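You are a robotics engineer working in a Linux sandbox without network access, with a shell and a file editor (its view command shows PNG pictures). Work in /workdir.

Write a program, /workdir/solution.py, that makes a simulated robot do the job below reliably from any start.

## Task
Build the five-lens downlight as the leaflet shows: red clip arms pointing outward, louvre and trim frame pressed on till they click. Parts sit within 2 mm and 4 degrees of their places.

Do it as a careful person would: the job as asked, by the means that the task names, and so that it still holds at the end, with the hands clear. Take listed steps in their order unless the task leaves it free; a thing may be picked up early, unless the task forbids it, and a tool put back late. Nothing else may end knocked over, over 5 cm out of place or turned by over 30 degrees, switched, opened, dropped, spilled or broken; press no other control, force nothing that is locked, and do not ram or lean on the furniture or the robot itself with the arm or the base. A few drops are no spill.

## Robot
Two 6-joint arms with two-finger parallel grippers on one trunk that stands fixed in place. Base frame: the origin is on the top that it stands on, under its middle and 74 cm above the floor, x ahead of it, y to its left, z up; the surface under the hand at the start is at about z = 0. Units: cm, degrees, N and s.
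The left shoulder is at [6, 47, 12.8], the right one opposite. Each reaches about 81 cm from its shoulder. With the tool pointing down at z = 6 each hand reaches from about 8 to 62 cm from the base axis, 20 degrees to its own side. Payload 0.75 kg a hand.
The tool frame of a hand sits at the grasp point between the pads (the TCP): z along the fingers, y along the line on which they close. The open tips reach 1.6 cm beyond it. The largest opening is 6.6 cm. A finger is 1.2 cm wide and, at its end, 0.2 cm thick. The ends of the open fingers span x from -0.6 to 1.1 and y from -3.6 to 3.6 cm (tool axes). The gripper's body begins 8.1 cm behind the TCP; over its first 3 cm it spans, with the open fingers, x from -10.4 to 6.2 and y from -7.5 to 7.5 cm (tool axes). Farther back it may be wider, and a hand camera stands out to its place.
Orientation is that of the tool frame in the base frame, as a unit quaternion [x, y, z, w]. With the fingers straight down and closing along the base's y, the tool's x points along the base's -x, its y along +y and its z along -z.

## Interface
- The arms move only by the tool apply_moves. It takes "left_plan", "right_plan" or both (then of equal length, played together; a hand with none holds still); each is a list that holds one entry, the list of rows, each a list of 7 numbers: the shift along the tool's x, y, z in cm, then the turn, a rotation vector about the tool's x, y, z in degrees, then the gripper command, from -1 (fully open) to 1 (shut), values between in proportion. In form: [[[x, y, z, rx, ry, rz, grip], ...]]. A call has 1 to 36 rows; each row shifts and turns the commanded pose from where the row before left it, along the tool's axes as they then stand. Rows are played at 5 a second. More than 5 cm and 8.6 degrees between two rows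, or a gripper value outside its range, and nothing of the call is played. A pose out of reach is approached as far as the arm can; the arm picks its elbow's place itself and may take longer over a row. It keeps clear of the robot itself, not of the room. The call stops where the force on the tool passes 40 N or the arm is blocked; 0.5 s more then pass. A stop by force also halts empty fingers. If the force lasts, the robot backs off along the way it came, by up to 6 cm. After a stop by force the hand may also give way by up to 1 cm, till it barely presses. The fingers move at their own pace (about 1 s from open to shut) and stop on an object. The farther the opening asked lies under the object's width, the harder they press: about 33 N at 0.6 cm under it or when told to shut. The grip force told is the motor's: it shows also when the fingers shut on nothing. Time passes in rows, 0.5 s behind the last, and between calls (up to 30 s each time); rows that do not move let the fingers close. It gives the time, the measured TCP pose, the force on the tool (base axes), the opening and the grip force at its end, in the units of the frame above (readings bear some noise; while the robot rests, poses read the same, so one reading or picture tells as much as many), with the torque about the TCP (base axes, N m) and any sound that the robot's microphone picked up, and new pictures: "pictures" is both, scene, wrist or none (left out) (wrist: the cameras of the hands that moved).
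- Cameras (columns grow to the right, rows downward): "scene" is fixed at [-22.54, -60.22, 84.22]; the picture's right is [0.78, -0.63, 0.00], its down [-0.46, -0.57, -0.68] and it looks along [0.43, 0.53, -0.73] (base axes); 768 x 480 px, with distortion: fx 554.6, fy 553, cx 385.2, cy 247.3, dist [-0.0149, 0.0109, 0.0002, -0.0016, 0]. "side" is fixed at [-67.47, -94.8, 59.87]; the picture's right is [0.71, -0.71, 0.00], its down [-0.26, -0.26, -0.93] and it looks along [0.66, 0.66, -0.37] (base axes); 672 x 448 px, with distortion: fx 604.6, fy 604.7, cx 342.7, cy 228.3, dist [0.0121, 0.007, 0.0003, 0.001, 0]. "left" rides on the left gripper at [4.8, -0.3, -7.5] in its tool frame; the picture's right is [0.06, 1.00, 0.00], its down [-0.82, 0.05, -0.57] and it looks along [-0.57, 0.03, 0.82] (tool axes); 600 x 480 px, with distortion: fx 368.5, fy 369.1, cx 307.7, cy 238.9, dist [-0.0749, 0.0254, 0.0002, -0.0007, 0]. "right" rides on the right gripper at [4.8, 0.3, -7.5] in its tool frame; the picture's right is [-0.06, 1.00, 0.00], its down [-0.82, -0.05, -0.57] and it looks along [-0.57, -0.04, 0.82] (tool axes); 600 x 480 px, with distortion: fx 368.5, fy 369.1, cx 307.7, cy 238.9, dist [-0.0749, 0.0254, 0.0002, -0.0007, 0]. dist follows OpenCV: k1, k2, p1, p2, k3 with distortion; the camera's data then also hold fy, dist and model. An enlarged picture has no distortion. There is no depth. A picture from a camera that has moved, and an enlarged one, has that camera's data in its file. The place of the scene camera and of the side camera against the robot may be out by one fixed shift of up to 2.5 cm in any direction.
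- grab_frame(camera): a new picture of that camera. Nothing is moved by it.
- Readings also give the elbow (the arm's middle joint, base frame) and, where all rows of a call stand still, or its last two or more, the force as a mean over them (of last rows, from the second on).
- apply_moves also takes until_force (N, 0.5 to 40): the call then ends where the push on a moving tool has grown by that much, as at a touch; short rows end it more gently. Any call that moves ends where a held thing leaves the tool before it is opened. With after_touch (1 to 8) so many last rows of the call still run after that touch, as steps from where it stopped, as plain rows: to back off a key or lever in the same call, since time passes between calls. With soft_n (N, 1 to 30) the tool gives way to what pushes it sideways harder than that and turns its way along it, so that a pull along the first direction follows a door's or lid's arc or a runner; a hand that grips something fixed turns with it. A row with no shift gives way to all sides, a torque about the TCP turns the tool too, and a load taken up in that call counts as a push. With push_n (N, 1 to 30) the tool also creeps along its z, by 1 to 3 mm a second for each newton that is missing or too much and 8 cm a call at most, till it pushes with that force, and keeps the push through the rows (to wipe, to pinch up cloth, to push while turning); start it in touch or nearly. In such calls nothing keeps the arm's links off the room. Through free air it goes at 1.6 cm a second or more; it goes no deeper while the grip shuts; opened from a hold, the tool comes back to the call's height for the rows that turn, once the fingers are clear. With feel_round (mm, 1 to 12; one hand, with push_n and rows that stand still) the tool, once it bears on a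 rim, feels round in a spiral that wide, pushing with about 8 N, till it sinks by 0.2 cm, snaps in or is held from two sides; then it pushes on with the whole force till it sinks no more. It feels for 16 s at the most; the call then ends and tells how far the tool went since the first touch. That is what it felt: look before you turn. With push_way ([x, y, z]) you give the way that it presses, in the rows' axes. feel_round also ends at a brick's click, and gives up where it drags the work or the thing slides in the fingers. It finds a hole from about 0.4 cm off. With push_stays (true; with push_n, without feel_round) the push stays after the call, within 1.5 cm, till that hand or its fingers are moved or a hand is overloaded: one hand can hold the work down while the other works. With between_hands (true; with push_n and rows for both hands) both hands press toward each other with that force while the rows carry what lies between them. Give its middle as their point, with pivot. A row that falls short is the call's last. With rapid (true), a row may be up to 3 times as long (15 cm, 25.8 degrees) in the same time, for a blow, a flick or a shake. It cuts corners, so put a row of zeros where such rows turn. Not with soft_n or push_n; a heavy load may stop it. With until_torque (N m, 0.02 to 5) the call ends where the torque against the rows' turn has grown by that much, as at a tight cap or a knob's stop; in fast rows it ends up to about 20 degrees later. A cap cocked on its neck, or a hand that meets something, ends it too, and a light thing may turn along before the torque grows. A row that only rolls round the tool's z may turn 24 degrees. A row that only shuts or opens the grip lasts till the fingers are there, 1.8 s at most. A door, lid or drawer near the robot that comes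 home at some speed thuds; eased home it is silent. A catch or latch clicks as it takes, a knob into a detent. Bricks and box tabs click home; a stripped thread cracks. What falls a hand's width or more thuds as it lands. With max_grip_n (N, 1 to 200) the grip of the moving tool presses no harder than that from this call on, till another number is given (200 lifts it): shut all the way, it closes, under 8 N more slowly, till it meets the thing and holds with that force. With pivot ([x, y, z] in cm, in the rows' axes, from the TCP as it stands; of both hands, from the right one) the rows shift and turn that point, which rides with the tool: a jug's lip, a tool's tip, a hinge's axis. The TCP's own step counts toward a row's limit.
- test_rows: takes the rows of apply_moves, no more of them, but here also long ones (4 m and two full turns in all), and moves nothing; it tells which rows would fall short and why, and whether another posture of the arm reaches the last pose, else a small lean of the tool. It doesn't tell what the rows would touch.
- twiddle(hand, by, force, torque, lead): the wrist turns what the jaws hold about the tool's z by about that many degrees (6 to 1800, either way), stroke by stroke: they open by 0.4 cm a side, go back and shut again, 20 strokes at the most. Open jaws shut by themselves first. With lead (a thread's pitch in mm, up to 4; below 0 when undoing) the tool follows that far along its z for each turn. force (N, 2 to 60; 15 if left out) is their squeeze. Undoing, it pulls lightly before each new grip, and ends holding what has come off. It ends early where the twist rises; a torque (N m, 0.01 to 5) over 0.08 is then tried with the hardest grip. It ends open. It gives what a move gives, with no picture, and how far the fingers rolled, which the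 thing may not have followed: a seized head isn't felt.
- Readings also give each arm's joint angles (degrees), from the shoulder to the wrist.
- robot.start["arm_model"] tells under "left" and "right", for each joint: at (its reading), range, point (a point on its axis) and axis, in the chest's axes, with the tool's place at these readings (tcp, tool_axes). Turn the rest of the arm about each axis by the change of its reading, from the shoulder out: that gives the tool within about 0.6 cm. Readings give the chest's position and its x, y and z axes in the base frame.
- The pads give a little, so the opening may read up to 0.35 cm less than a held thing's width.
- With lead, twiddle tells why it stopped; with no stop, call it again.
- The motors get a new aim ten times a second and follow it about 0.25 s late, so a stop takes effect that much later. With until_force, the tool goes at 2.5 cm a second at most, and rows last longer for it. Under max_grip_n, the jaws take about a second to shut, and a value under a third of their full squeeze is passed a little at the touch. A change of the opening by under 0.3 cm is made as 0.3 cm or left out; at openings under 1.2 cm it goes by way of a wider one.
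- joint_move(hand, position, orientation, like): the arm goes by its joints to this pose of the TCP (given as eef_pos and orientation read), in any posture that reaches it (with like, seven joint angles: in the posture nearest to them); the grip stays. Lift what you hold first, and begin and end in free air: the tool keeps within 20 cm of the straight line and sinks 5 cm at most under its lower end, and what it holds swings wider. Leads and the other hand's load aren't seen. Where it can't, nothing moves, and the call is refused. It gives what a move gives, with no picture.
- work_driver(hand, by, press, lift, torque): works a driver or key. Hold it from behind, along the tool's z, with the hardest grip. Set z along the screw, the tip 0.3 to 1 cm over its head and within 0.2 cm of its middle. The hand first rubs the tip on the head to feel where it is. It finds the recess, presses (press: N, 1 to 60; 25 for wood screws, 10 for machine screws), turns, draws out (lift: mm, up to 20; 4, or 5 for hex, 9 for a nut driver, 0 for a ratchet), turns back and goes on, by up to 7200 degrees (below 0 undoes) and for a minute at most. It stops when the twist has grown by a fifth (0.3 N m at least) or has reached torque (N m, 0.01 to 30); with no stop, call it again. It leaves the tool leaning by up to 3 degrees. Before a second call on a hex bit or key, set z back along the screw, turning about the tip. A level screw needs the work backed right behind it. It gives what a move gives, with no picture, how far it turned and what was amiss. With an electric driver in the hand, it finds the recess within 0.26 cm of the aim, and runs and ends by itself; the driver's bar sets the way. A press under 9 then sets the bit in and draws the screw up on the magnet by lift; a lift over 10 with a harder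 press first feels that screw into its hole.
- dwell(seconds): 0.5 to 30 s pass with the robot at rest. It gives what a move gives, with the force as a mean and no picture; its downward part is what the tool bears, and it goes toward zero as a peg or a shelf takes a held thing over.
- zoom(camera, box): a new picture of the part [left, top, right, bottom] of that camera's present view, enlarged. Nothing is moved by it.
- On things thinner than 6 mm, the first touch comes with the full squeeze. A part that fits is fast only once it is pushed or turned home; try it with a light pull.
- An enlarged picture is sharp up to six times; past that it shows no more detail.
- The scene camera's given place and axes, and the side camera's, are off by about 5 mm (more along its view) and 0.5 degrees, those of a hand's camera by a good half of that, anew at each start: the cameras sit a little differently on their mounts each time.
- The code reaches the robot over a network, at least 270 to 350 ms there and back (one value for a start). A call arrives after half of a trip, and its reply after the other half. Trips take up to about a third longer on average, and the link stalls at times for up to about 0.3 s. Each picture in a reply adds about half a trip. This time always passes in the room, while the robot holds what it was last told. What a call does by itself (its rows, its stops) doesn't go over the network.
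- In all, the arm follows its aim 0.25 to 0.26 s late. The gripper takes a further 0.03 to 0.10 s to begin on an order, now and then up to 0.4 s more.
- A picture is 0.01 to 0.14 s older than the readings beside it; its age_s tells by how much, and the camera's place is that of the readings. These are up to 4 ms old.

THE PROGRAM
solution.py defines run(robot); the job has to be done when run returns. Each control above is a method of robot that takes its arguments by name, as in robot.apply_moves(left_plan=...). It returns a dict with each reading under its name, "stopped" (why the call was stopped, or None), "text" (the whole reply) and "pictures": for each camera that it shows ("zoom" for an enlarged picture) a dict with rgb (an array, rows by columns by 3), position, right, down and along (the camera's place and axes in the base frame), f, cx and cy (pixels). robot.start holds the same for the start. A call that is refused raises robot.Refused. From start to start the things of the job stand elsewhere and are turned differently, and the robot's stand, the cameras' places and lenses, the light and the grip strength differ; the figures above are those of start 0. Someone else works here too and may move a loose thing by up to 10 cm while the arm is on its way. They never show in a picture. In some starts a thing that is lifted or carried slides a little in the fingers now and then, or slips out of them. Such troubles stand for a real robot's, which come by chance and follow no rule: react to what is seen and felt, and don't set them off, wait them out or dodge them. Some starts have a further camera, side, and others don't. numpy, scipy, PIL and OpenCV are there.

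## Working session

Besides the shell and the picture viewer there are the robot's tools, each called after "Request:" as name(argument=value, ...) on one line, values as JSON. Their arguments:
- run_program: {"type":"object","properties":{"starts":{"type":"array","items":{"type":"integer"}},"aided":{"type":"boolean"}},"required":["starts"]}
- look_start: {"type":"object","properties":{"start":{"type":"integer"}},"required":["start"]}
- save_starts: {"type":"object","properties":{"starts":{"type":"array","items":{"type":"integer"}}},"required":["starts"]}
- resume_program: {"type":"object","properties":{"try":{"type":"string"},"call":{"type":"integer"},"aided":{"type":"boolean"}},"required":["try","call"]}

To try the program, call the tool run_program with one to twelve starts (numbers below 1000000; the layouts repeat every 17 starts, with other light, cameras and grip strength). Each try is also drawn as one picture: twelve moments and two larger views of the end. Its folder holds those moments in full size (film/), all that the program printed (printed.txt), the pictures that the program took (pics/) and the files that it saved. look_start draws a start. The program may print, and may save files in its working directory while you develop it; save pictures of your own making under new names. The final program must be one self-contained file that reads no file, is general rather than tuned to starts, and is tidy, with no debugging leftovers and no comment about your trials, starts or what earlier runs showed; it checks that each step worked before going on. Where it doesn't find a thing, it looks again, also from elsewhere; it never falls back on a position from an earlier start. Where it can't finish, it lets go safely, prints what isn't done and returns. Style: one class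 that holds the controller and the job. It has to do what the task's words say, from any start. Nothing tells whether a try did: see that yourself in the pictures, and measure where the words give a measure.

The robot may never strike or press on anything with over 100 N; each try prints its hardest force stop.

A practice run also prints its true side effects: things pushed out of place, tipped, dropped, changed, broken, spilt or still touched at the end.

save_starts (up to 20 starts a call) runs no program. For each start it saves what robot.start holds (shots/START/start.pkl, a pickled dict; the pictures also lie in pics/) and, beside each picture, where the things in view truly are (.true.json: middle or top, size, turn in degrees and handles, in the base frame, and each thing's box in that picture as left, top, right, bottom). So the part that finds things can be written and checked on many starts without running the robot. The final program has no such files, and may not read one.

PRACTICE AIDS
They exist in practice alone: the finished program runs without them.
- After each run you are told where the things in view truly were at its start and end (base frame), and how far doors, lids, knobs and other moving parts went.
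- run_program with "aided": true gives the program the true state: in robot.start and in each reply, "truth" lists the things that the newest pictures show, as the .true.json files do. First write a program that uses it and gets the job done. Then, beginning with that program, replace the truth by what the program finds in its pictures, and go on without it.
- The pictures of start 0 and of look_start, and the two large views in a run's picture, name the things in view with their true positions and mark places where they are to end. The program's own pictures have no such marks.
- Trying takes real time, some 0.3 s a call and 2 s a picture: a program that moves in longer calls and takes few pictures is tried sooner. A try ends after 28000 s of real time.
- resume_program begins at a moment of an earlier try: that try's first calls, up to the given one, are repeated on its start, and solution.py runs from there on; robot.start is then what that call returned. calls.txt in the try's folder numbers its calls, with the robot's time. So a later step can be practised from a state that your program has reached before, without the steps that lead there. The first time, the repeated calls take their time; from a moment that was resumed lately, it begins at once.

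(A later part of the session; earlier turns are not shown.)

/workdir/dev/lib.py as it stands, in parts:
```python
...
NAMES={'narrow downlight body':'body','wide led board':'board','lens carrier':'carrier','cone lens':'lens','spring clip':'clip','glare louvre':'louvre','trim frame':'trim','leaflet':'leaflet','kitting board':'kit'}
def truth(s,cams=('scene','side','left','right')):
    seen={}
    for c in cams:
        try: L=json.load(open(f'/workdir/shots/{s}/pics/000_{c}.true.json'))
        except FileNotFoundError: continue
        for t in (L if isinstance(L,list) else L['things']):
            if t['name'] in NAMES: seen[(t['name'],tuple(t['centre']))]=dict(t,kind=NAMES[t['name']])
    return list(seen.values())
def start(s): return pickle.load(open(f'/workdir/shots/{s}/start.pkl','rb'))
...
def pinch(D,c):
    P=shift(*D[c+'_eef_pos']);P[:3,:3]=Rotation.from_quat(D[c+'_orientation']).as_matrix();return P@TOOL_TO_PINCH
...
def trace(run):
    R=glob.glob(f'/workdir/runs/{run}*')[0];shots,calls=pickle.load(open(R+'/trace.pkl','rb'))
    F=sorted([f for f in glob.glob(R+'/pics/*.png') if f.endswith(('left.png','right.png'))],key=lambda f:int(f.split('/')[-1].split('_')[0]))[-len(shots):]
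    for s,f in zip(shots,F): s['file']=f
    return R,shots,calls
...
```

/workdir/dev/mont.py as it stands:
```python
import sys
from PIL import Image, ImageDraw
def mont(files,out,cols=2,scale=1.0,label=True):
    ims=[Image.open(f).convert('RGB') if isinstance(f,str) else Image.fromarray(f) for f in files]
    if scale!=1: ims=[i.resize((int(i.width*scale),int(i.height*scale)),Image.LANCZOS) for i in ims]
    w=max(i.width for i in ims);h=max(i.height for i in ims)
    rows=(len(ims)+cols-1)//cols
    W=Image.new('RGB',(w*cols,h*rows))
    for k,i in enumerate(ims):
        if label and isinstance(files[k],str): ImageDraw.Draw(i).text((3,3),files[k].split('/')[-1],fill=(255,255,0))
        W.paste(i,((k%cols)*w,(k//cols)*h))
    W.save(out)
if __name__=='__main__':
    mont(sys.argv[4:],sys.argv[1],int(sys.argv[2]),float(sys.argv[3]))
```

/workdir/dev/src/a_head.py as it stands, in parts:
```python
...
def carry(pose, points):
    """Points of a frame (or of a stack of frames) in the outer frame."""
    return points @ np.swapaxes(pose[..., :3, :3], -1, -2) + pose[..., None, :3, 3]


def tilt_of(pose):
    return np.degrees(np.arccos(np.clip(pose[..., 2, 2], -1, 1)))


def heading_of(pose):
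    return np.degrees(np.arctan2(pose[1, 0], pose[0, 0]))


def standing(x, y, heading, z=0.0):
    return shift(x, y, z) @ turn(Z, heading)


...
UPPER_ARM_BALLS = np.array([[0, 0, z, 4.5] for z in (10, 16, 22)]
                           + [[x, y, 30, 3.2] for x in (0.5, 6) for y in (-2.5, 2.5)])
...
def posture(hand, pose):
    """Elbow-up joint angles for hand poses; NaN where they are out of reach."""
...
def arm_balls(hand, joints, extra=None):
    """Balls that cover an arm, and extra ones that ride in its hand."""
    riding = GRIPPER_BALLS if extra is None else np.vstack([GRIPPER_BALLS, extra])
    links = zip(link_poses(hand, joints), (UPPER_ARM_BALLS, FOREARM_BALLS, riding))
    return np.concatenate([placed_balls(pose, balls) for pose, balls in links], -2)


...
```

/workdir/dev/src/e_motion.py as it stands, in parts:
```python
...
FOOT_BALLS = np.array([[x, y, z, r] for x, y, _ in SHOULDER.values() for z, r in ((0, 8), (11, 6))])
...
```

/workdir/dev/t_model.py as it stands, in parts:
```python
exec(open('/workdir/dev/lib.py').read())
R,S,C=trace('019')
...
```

View /workdir/v/a.png

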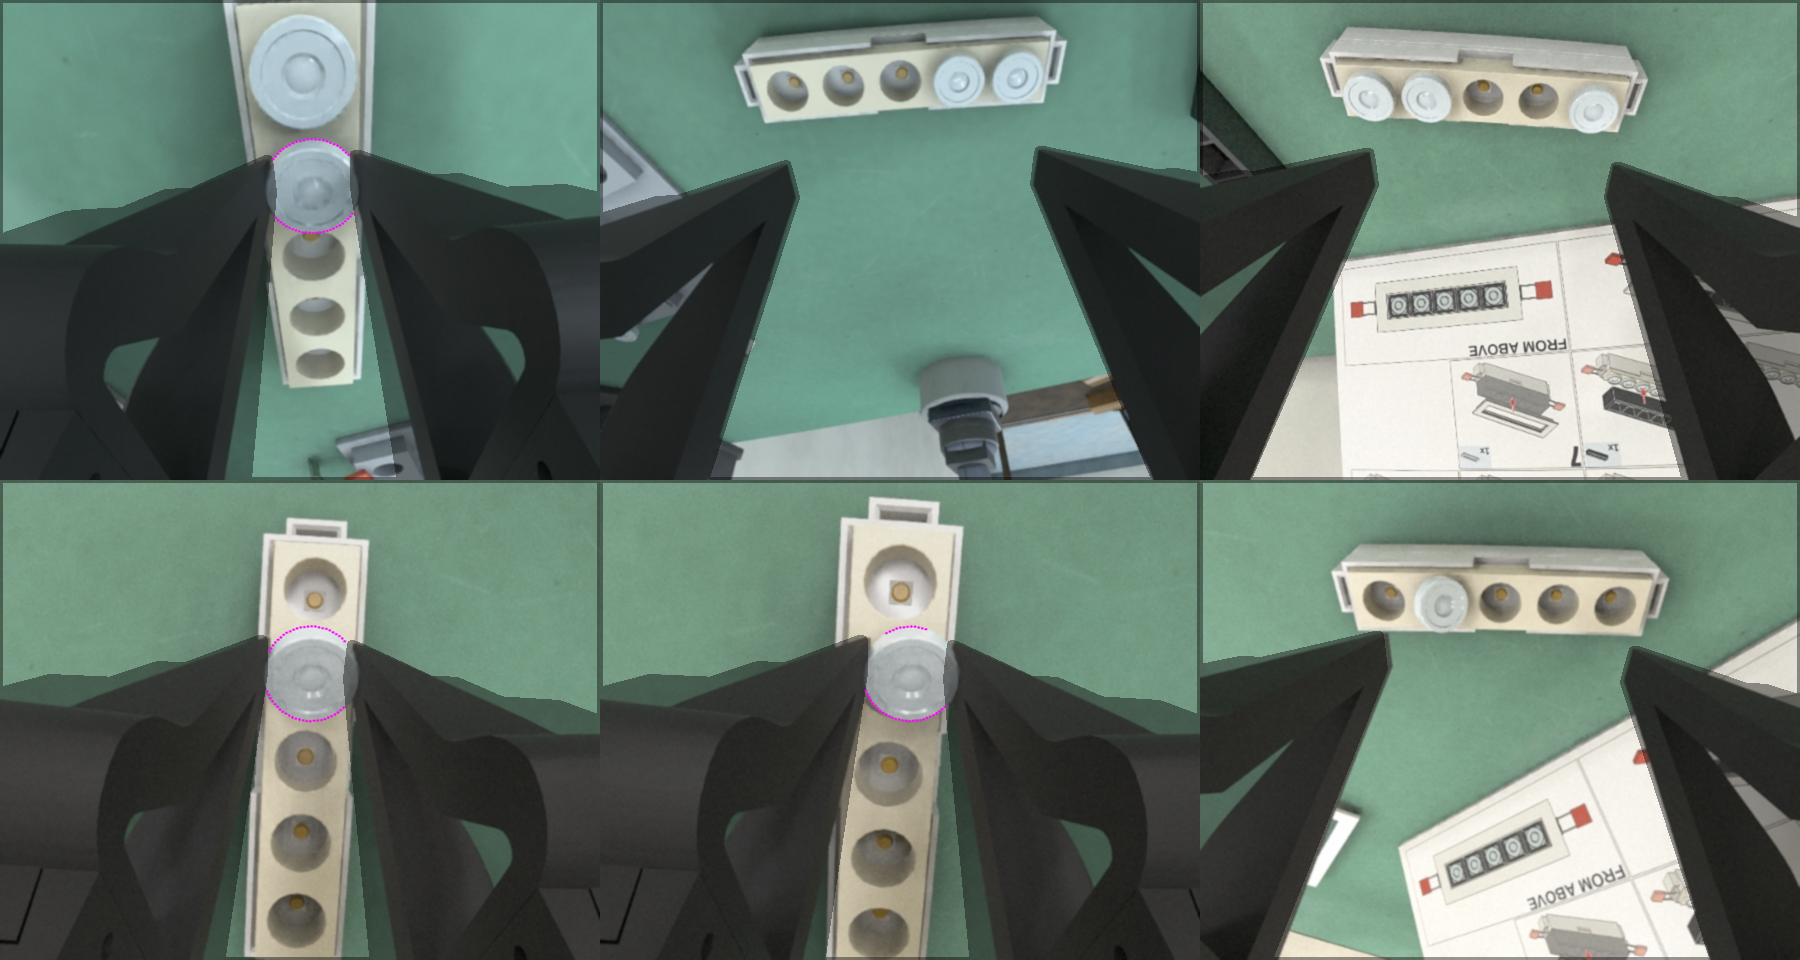

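```bash
cd /workdir && cat >> dev/lib.py <<'E'
def truths(sh): return [dict(t,kind=NAMES[t['name']]) for t in (sh['truth'] or []) if t['name'] in NAMES]
E
python3 - <<'E'
exec(open('dev/lib.py').read())
for run,a,b in (('024_start18',270,700),('024_start22',220,290)):
    R,S,C=trace(run);last=None
    for sh in S:
        if a<=sh['n']<=b:
            T=truths(sh);B=[t for t in T if t['kind']=='body']
            if not B: continue
            P=inv(standing(*B[0]['centre'][:2],B[0]['yaw']))
            o=[(tuple(float(x) for x in carry(P,np.array([t['centre']]))[0].round(1)),t['tilt']) for t in T if t['kind']=='lens' and (norm(np.subtract(t['centre'],B[0]['centre']))<9 or t['centre'][2]>3)]
            h=[t for t in sh['things'] if t['held']]
            print(sh['n'],sh['hand'],o,'est tilt %.0f'%tilt_of(sh['pose']@h[0]['in_hand']) if h else '')
E
```

```text
277 right [((-3.7, -10.1, 5.5), 1)] est tilt 1
280 right [((5.7, -3.7, 8.3), 1)] est tilt 2
282 right [((5.2, -3.8, 6.4), 0)] est tilt 1
284 right [((4.9, 4.2, 5.8), 0)] est tilt 1
294 right [((5.3, 0.1, 4.8), 0)] est tilt 2
302 right [((5.4, 0.1, 3.4), 0)] est tilt 2
308 right [((5.4, 0.1, 3.1), 0)] 
313 left [((5.4, 0.1, 3.1), 0)] 
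316 left [((5.4, 0.1, 3.1), 0)] 
319 left [((5.4, 0.1, 3.1), 0)] 
322 left [((5.4, 0.1, 3.1), 0)] 
325 left [((5.4, 0.1, 3.1), 0)] 
334 left [((-19.9, -22.5, 5.7), 2), ((5.4, 0.1, 3.1), 0)] est tilt 0
337 left [((-4.8, -10.7, 7.7), 19), ((5.4, 0.1, 3.1), 0)] est tilt 1
353 right [((5.4, 0.1, 3.1), 0)] 
356 right [((5.4, 0.1, 3.1), 0)] 
363 right [((5.4, 0.1, 3.1), 0)] 
369 right [((5.4, 0.1, 3.1), 0)] 
380 right [((-4.2, -10.7, 5.9), 0), ((5.4, 0.1, 3.1), 0)] est tilt 2
383 right [((2.6, 3.9, 7.8), 3), ((5.4, 0.1, 3.1), 0)] est tilt 2
385 right [((2.9, 3.9, 6.1), 2), ((5.4, 0.1, 3.1), 0)] est tilt 2
388 right [((3.1, -3.6, 6.3), 2), ((5.4, 0.1, 3.1), 0)] est tilt 3
399 right [((2.8, -0.1, 4.7), 2), ((5.4, 0.1, 3.1), 0)] est tilt 2
405 right [((2.8, -0.0, 3.6), 3), ((5.4, 0.1, 3.1), 0)] est tilt 2
411 right [((2.7, 0.0, 3.1), 0), ((5.3, 0.1, 3.1), 0)] 
416 left [((2.7, 0.0, 3.1), 0), ((5.3, 0.1, 3.1), 0)] 
419 left [((2.7, 0.0, 3.1), 0), ((5.3, 0.1, 3.1), 0)] 
421 left [((2.7, 0.0, 3.1), 0), ((5.3, 0.1, 3.1), 0)] 
423 left [((2.7, 0.0, 3.1), 0), ((5.3, 0.1, 3.1), 0)] 
434 left [((2.7, 0.0, 3.1), 0), ((-41.9, -3.8, 5.9), 1), ((5.3, 0.1, 3.1), 0)] est tilt 0
437 left [((2.7, 0.0, 3.1), 0), ((-7.2, 3.8, 8.7), 2), ((5.3, 0.1, 3.1), 0)] est tilt 2
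447 left [((2.7, 0.0, 3.1), 0), ((-6.7, 3.4, 6.3), 2), ((5.3, 0.1, 3.1), 0)] est tilt 2
449 left [((2.7, 0.0, 3.1), 0), ((-4.1, -3.9, 5.9), 1), ((5.3, 0.1, 3.1), 0)] est tilt 1
461 left [((2.7, 0.0, 3.1), 0), ((-5.2, -0.0, 5.0), 2), ((5.3, 0.1, 3.1), 0)] est tilt 2
470 left [((2.7, 0.0, 3.1), 0), ((-5.4, -0.1, 3.7), 2), ((5.4, 0.1, 3.1), 0)] est tilt 2
476 left [((2.8, -0.1, 3.1), 0), ((-5.3, -0.1, 3.1), 0), ((5.4, 0.1, 3.1), 0)] 
479 left [((2.8, -0.1, 3.1), 0), ((-5.3, -0.1, 3.1), 0), ((5.4, 0.1, 3.1), 0)] 
483 left [((2.8, -0.1, 3.1), 0), ((-5.3, -0.1, 3.1), 0), ((5.4, 0.1, 3.1), 0)] 
485 left [((2.8, -0.1, 3.1), 0), ((-5.3, -0.1, 3.1), 0), ((5.4, 0.1, 3.1), 0)] 
493 left [((2.8, -0.1, 3.1), 0), ((-5.3, -0.1, 3.1), 0), ((-27.5, -21.2, 6.4), 0), ((5.4, 0.1, 3.1), 0)] est tilt 0
496 left [((2.8, -0.1, 3.1), 0), ((-5.3, -0.1, 3.1), 0), ((-4.9, -10.9, 7.3), 19), ((5.4, 0.1, 3.1), 0)] est tilt 1
512 right [((2.8, -0.1, 3.1), 0), ((-5.3, -0.1, 3.1), 0), ((5.4, 0.1, 3.1), 0)] 
515 right [((2.8, -0.1, 3.1), 0), ((-5.3, -0.1, 3.1), 0), ((5.4, 0.1, 3.1), 0)] 
519 right [((2.8, -0.1, 3.1), 0), ((-5.3, -0.1, 3.1), 0), ((5.4, 0.1, 3.1), 0)] 
522 right [((2.8, -0.1, 3.1), 0), ((-5.3, -0.1, 3.1), 0), ((5.4, 0.1, 3.1), 0)] 
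533 right [((2.8, -0.1, 3.1), 0), ((-5.3, -0.1, 3.1), 0), ((-3.8, -10.7, 5.8), 0), ((5.4, 0.1, 3.1), 0)] est tilt 1
536 right [((2.8, -0.1, 3.1), 0), ((-5.3, -0.1, 3.1), 0), ((0.2, 3.4, 8.4), 2), ((5.4, 0.1, 3.1), 0)] est tilt 1
539 right [((2.8, -0.1, 3.1), 0), ((-5.3, -0.1, 3.1), 0), ((0.2, 3.9, 6.4), 2), ((5.4, 0.1, 3.1), 0)] est tilt 2
541 right [((2.8, -0.1, 3.1), 0), ((-5.3, -0.1, 3.1), 0), ((0.5, -4.1, 5.9), 3), ((5.4, 0.1, 3.1), 0)] est tilt 2
549 right [((2.8, -0.1, 3.1), 0), ((-5.3, -0.1, 3.1), 0), ((0.0, -0.1, 4.8), 2), ((5.4, 0.1, 3.1), 0)] est tilt 1
558 right [((2.8, -0.1, 3.1), 0), ((-5.2, -0.0, 3.1), 0), ((0.1, -0.1, 3.3), 2), ((5.5, 0.1, 3.1), 0)] est tilt 1
564 right [((2.7, 0.0, 3.1), 0), ((-5.3, -0.1, 3.1), 0), ((0.1, 0.0, 3.1), 0), ((5.5, 0.1, 3.1), 0)] 
569 left [((2.7, 0.0, 3.1), 0), ((-5.3, -0.1, 3.1), 0), ((0.1, 0.0, 3.1), 0), ((5.5, 0.1, 3.1), 0)] 
572 left [((2.7, 0.0, 3.1), 0), ((-5.3, -0.1, 3.1), 0), ((0.1, 0.0, 3.1), 0), ((5.5, 0.1, 3.1), 0)] 
576 left [((2.7, 0.0, 3.1), 0), ((-5.3, -0.1, 3.1), 0), ((0.1, 0.0, 3.1), 0), ((5.5, 0.1, 3.1), 0)] 
578 left [((2.7, 0.0, 3.1), 0), ((-5.3, -0.1, 3.1), 0), ((0.1, 0.0, 3.1), 0), ((5.5, 0.1, 3.1), 0)] 
589 left [((2.7, 0.0, 3.1), 0), ((-40.1, -22.8, 5.9), 1), ((-5.3, -0.1, 3.1), 0), ((0.1, 0.0, 3.1), 0), ((5.5, 0.1, 3.1), 0)] est tilt 1
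592 left [((2.7, 0.0, 3.1), 0), ((-4.5, 3.4, 8.6), 2), ((-5.3, -0.1, 3.1), 0), ((0.1, 0.0, 3.1), 0), ((5.5, 0.1, 3.1), 0)] est tilt 3
594 left [((2.7, 0.0, 3.1), 0), ((-4.0, 3.5, 6.1), 2), ((-5.3, -0.1, 3.1), 0), ((0.1, 0.0, 3.1), 0), ((5.5, 0.1, 3.1), 0)] est tilt 2
597 left [((2.7, 0.0, 3.1), 0), ((-1.4, -3.5, 6.6), 2), ((-5.3, -0.1, 3.1), 0), ((0.1, 0.0, 3.1), 0), ((5.5, 0.1, 3.1), 0)] est tilt 2
610 left [((2.7, 0.0, 3.1), 0), ((-2.6, 0.2, 4.8), 3), ((-5.3, -0.1, 3.1), 0), ((0.1, 0.0, 3.1), 0), ((5.5, 0.1, 3.1), 0)] est tilt 3
617 left [((2.7, 0.0, 3.1), 0), ((-2.6, -0.0, 3.6), 3), ((-5.3, -0.1, 3.1), 0), ((0.0, -0.1, 3.1), 0), ((5.6, 0.1, 3.7), 39)] est tilt 3
623 left [((2.7, 0.0, 3.1), 0), ((-2.7, 0.1, 3.1), 0), ((-5.4, 0.0, 3.1), 0), ((-0.0, 0.1, 3.1), 0), ((5.6, 0.2, 3.7), 41)] 
626 left [((2.7, 0.0, 3.1), 0), ((-2.7, 0.1, 3.1), 0), ((-5.4, 0.0, 3.1), 0), ((-0.0, 0.1, 3.1), 0), ((5.6, 0.2, 3.7), 41)] 
629 left [((2.7, 0.0, 3.1), 0), ((-2.7, 0.1, 3.1), 0), ((-5.4, 0.0, 3.1), 0), ((-0.0, 0.1, 3.1), 0), ((5.6, 0.2, 3.7), 41)] 
635 left [((2.7, 0.0, 3.1), 0), ((-2.7, 0.1, 3.1), 0), ((-5.4, 0.0, 3.1), 0), ((-0.0, 0.1, 3.1), 0), ((5.6, 0.2, 3.7), 41)] 
638 left [((2.7, 0.0, 3.1), 0), ((-2.7, 0.1, 3.1), 0), ((-5.4, 0.0, 3.1), 0), ((-0.0, 0.1, 3.1), 0), ((5.6, 0.2, 3.7), 41)] 
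648 left [((2.7, 0.0, 3.1), 0), ((-2.7, 0.1, 3.1), 0), ((-5.4, 0.0, 3.1), 0), ((-0.0, 0.1, 3.1), 0), ((5.6, 0.2, 3.7), 41)] est tilt 27
651 left [((2.7, 0.0, 3.1), 0), ((-2.7, 0.1, 3.1), 0), ((-5.4, 0.0, 3.1), 0), ((-0.0, 0.1, 3.1), 0), ((5.6, 0.2, 3.7), 41)] est tilt 2
654 left [((2.7, 0.0, 3.1), 0), ((-2.7, 0.1, 3.1), 0), ((-5.4, 0.0, 3.1), 0), ((-0.0, 0.1, 3.1), 0), ((5.6, 0.2, 3.7), 41)] est tilt 0
656 left [((2.7, 0.0, 3.1), 0), ((-2.7, 0.1, 3.1), 0), ((-5.4, 0.0, 3.1), 0), ((-0.0, 0.1, 3.1), 0), ((5.6, 0.2, 3.7), 41)] est tilt 1
667 left [((2.7, 0.0, 3.1), 0), ((-2.7, 0.1, 3.1), 0), ((-5.4, 0.1, 3.1), 0), ((-0.0, 0.1, 3.1), 0), ((5.6, 0.2, 3.7), 42)] est tilt 0
677 left [((2.7, 0.0, 3.1), 0), ((-2.7, 0.1, 3.1), 0), ((-5.4, 0.1, 3.1), 0), ((-0.0, 0.1, 3.1), 0), ((5.6, 0.2, 3.7), 42)] est tilt 1
690 left [((2.7, -0.0, 3.1), 0), ((-2.7, 0.0, 3.1), 0), ((-5.3, -0.1, 3.1), 0), ((0.0, -0.1, 3.1), 0), ((5.7, -0.0, 3.7), 41)] est tilt 0
696 left [((2.7, -0.0, 3.1), 0), ((-2.7, 0.0, 3.1), 0), ((-5.3, -0.1, 3.1), 0), ((0.0, -0.1, 3.1), 0), ((5.7, -0.0, 3.7), 41)] 
220 left [] 
223 left [] 
226 left [] 
237 left [((34.6, 22.9, 5.8), 1)] est tilt 2
240 left [((-2.2, -3.6, 9.0), 21)] est tilt 1
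242 left [((-2.6, -3.7, 6.2), 22)] est tilt 1
244 left [((-2.8, 3.7, 6.6), 22)] est tilt 1
255 left [((-2.9, 0.2, 5.0), 22)] est tilt 2
258 left [((-2.8, 0.1, 4.9), 42)] est tilt 1
268 left [((-2.8, -0.0, 5.2), 32)] est tilt 2
278 left [((-3.2, 0.4, 3.9), 27)] est tilt 15
284 left [((-2.9, 0.3, 3.7), 37)] 
287 left [((-2.9, 0.3, 3.7), 37)] 
```

```bash
cd /workdir && python3 - <<'E'
exec(open('dev/lib.py').read())
ims=[]
for run,ns in (('024_start18',(277,294,334,337,461,493,589,610)),('024_start22',(237,240,255,258,268)),('024_start25',(202,213,402,413)),('024_start30',(194,205,239,259,348,363)),('019',range(300,420))):
    R,S,C=trace(run)
    for sh in S:
        h=[t for t in sh['things'] if t['held'] and t['kind']=='lens']
        if sh['n'] in ns and h and len(ims)<28:
            im=np.array(Image.open(sh['file']).convert('RGB'))[110:260,235:385]
            im=cv2.resize(im,None,fx=1.75,fy=1.75,interpolation=cv2.INTER_CUBIC);cv2.putText(im,run[-2:]+' %d'%sh['n'],(3,14),0,.5,(255,255,0),1);ims.append(im)
mont(ims,'v/a.png',7,1)
E
```

```text
(no output)
```

View /workdir/v/a.png

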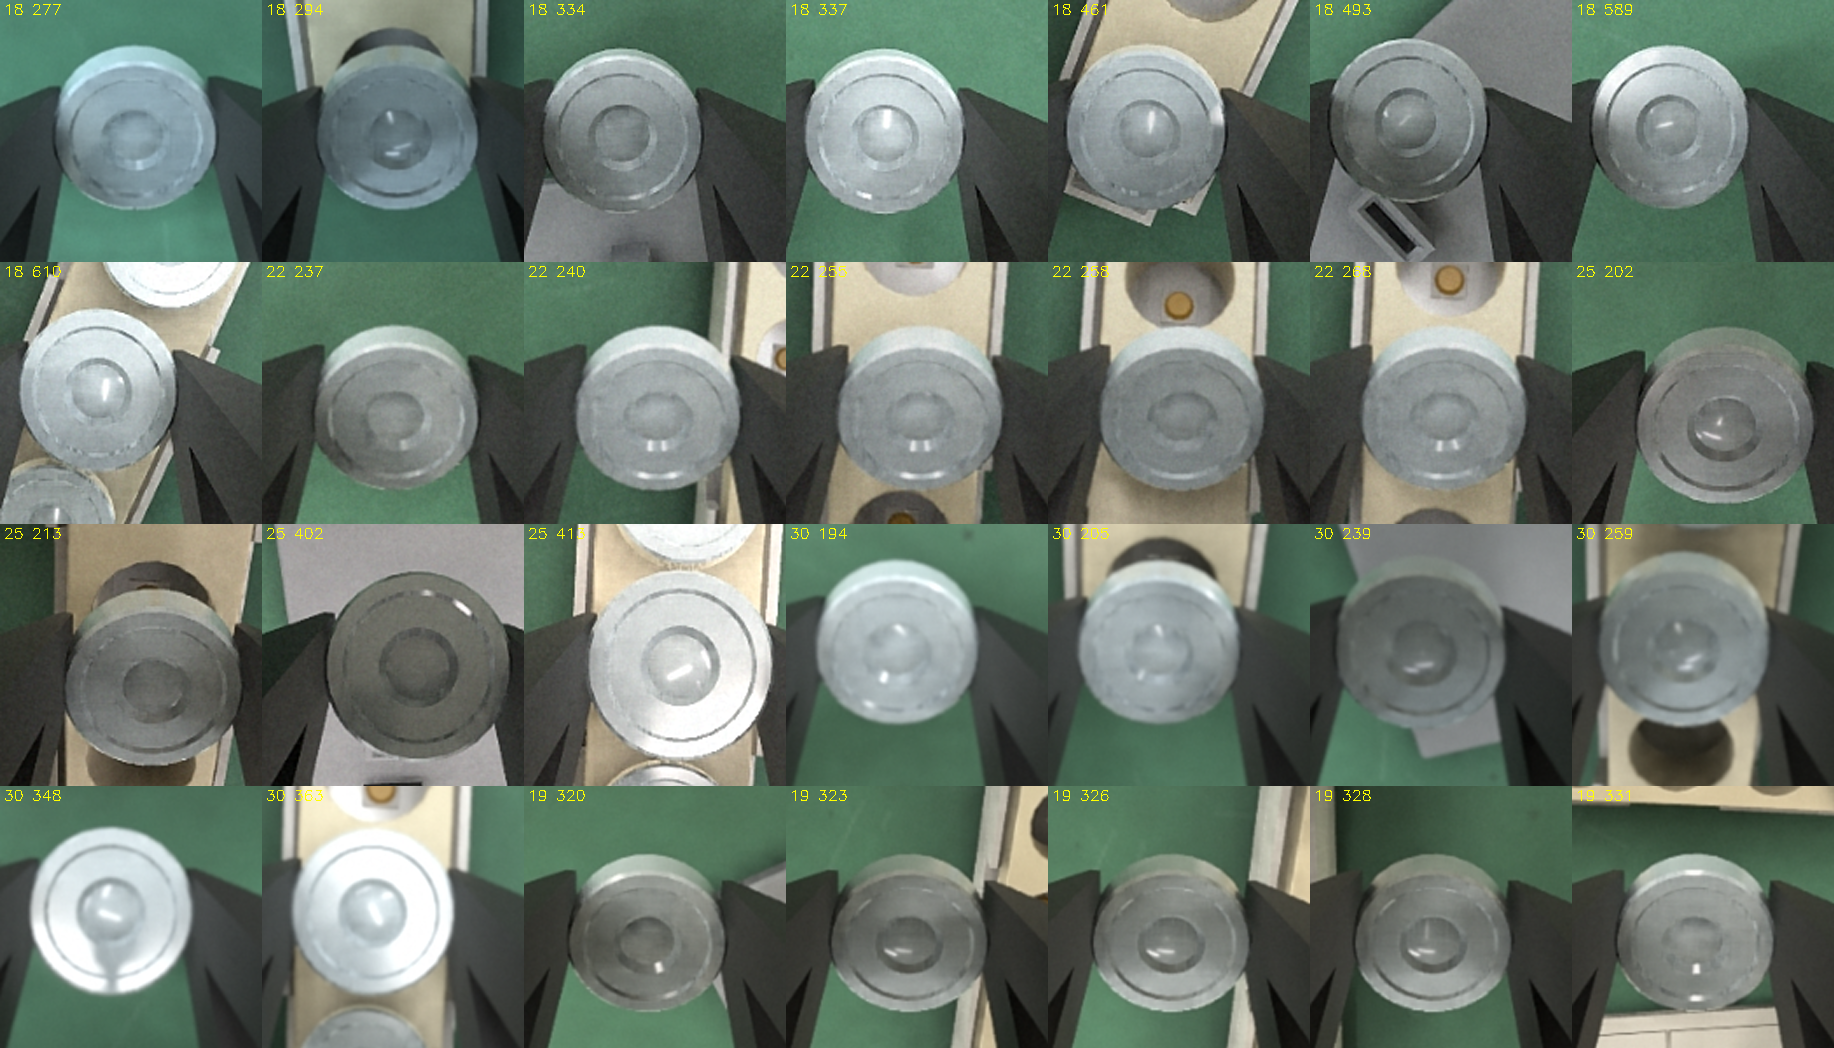

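```bash
cd /workdir && python3 - <<'E'
exec(open('dev/lib.py').read())
R,S,C=trace('024_start22')
for n,k,o,aim in C:
    if n in (287,288,294,300,312):
        P=pinch(o,'left');j=posture('left',P);print(n,k,P[:3,3],'head %.0f tilt %.0f'%(heading_of(P),tilt_of(P)),j)
        b=arm_balls('left',j)[len(UPPER_ARM_BALLS):];u=arm_balls('left',j)[:len(UPPER_ARM_BALLS)]
        for nm,F in (('foot',FOOT_BALLS),('upper',u)):
            D=norm(b[:,None,:3]-F[:,:3],axis=-1)-b[:,3:]-F[:,3];D=D[2:] if nm=='upper' else D;i,k2=np.unravel_index(D.argmin(),D.shape);print('   ',nm,D.min().round(1),i,b[i+2*(nm=='upper')],F[k2])
print(start(0)['arm_model']['left'])
R,S,C=trace('024_start30')
sh=S[-1]
for t in sh['things']:
    if t['kind'] in('lens','kit'): print(t['kind'],t['pose'][:3,3],t['pose'][:3,2],heading_of(t['pose']),t['seat'] is None)
for s in range(17):
    for t in truth(s):
        if t['kind']=='lens' and t['tilt']>5:
            K=[k for k in truth(s) if k['kind']=='kit'][0];P=inv(standing(*K['centre'][:2],K['yaw']));print(s,carry(P,np.array([t['centre']]))[0],t['tilt'],t['yaw']-K['yaw'])
E
```

```text
287 apply_moves [19.12 44.42  8.78] head -153 tilt 1 [ -9.54 -40.18  58.02  -0.41  72.49 -36.6 ]
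    foot 5.6 14 [15.64 42.66 19.82  2.2 ] [ 6. 47. 11.  6.]
    upper 5.5 0 [ 5.52 47.08 35.    4.  ] [-4.18 48.71 25.03  4.5 ]
288 apply_moves [19.47 44.65  4.8 ] head -152 tilt 1 [ -8.24 -33.97  63.15  -0.54  61.99 -35.64]
    foot 3.8 14 [16.16 42.85 15.88  2.2 ] [ 6. 47. 11.  6.]
    upper 4.3 0 [ 7.3  46.81 33.72  4.  ] [-2.85 48.28 26.07  4.5 ]
294 apply_moves [19.15 44.86  5.35] head -151 tilt 2 [ -7.92 -34.72  62.39  -0.28  64.46 -36.4 ]
    foot 3.9 14 [16.05 42.93 16.47  2.2 ] [ 6. 47. 11.  6.]
    upper 4.5 0 [ 7.12 46.84 33.91  4.  ] [-3.03 48.26 25.95  4.5 ]
300 apply_moves [19.24 44.89  5.14] head -152 tilt 2 [ -7.88 -34.4   62.66  -0.17  63.66 -36.04]
    foot 3.9 14 [16.09 42.98 16.25  2.2 ] [ 6. 47. 11.  6.]
    upper 4.4 0 [ 7.2  46.83 33.84  4.  ] [-2.95 48.24 26.    4.5 ]
312 apply_moves [19.02 44.82  5.75] head -152 tilt 2 [ -7.77 -35.57  61.99  -0.54  65.73 -35.66]
    foot 4.0 14 [15.91 42.97 16.89  2.2 ] [ 6. 47. 11.  6.]
    upper 4.6 0 [ 6.85 46.88 34.02  4.  ] [-3.22 48.26 25.81  4.5 ]
{'at': [19.62, -5.12, 0.0, 92.6, -0.04, 93.75, 19.55], 'range': [[-175.0, 175.0], [-104.0, 70.0], [0.0, 0.0], [2.0, 178.0], [-175.0, 175.0], [-105.0, 126.0], [-175.0, 175.0]], 'point': [[6.0, 47.0, -4.8], [6.0, 47.0, 0.0], [6.0, 47.0, 0.0], [9.07, 45.91, 30.42], [27.89, 39.2, 31.29], [37.3, 35.84, 31.73], [37.09, 35.92, 21.26]], 'axis': [[0.0, 0.0, -1.0], [0.3358, 0.9419, 0.0], [0.0, 0.0, 0.0], [0.3358, 0.9419, 0.0], [-0.941, 0.3355, -0.0439], [0.3358, 0.9419, 0.0006], [0.0202, -0.0079, 0.9998]], 'slides': [False, False, False, False, False, False, False], 'tcp': [36.9, 36.0, 11.76], 'tool_axes': [[-0.9998, 0.0003, 0.0194], [0.0005, 1.0, 0.0079], [-0.0194, 0.0079, -0.9998]]}
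kit [28.96 22.28 -0.  ] [ 0.   -0.01  1.  ] -83.02175769241549 True
lens [24.48 -6.22  2.64] [-0.01 -0.01  1.  ] -118.66129982573489 True
lens [25.75 -3.92  2.44] [-0.   -0.01  1.  ] -118.6746134374572 False
lens [28.34  0.81  2.49] [-0.   -0.01  1.  ] -118.6746134374572 False
lens [31.02 33.1   0.46] [0.17 0.81 0.56] 80.0443255715977 True
lens [27.04 -1.56  2.46] [-0.   -0.01  1.  ] 61.32538656254281 False
2 [-11.8   1.6   0.9] 58 -75.0
3 [10.43  9.34  1.  ] 63 77.0
5 [-9.4 -9.2  0.9] 60 14.0
8 [-11.8  -6.1   0.9] 56 165.0
13 [-11.8    3.68   0.9 ] 56 -83.0
14 [-11.64  -9.     0.9 ] 56 28.0
```

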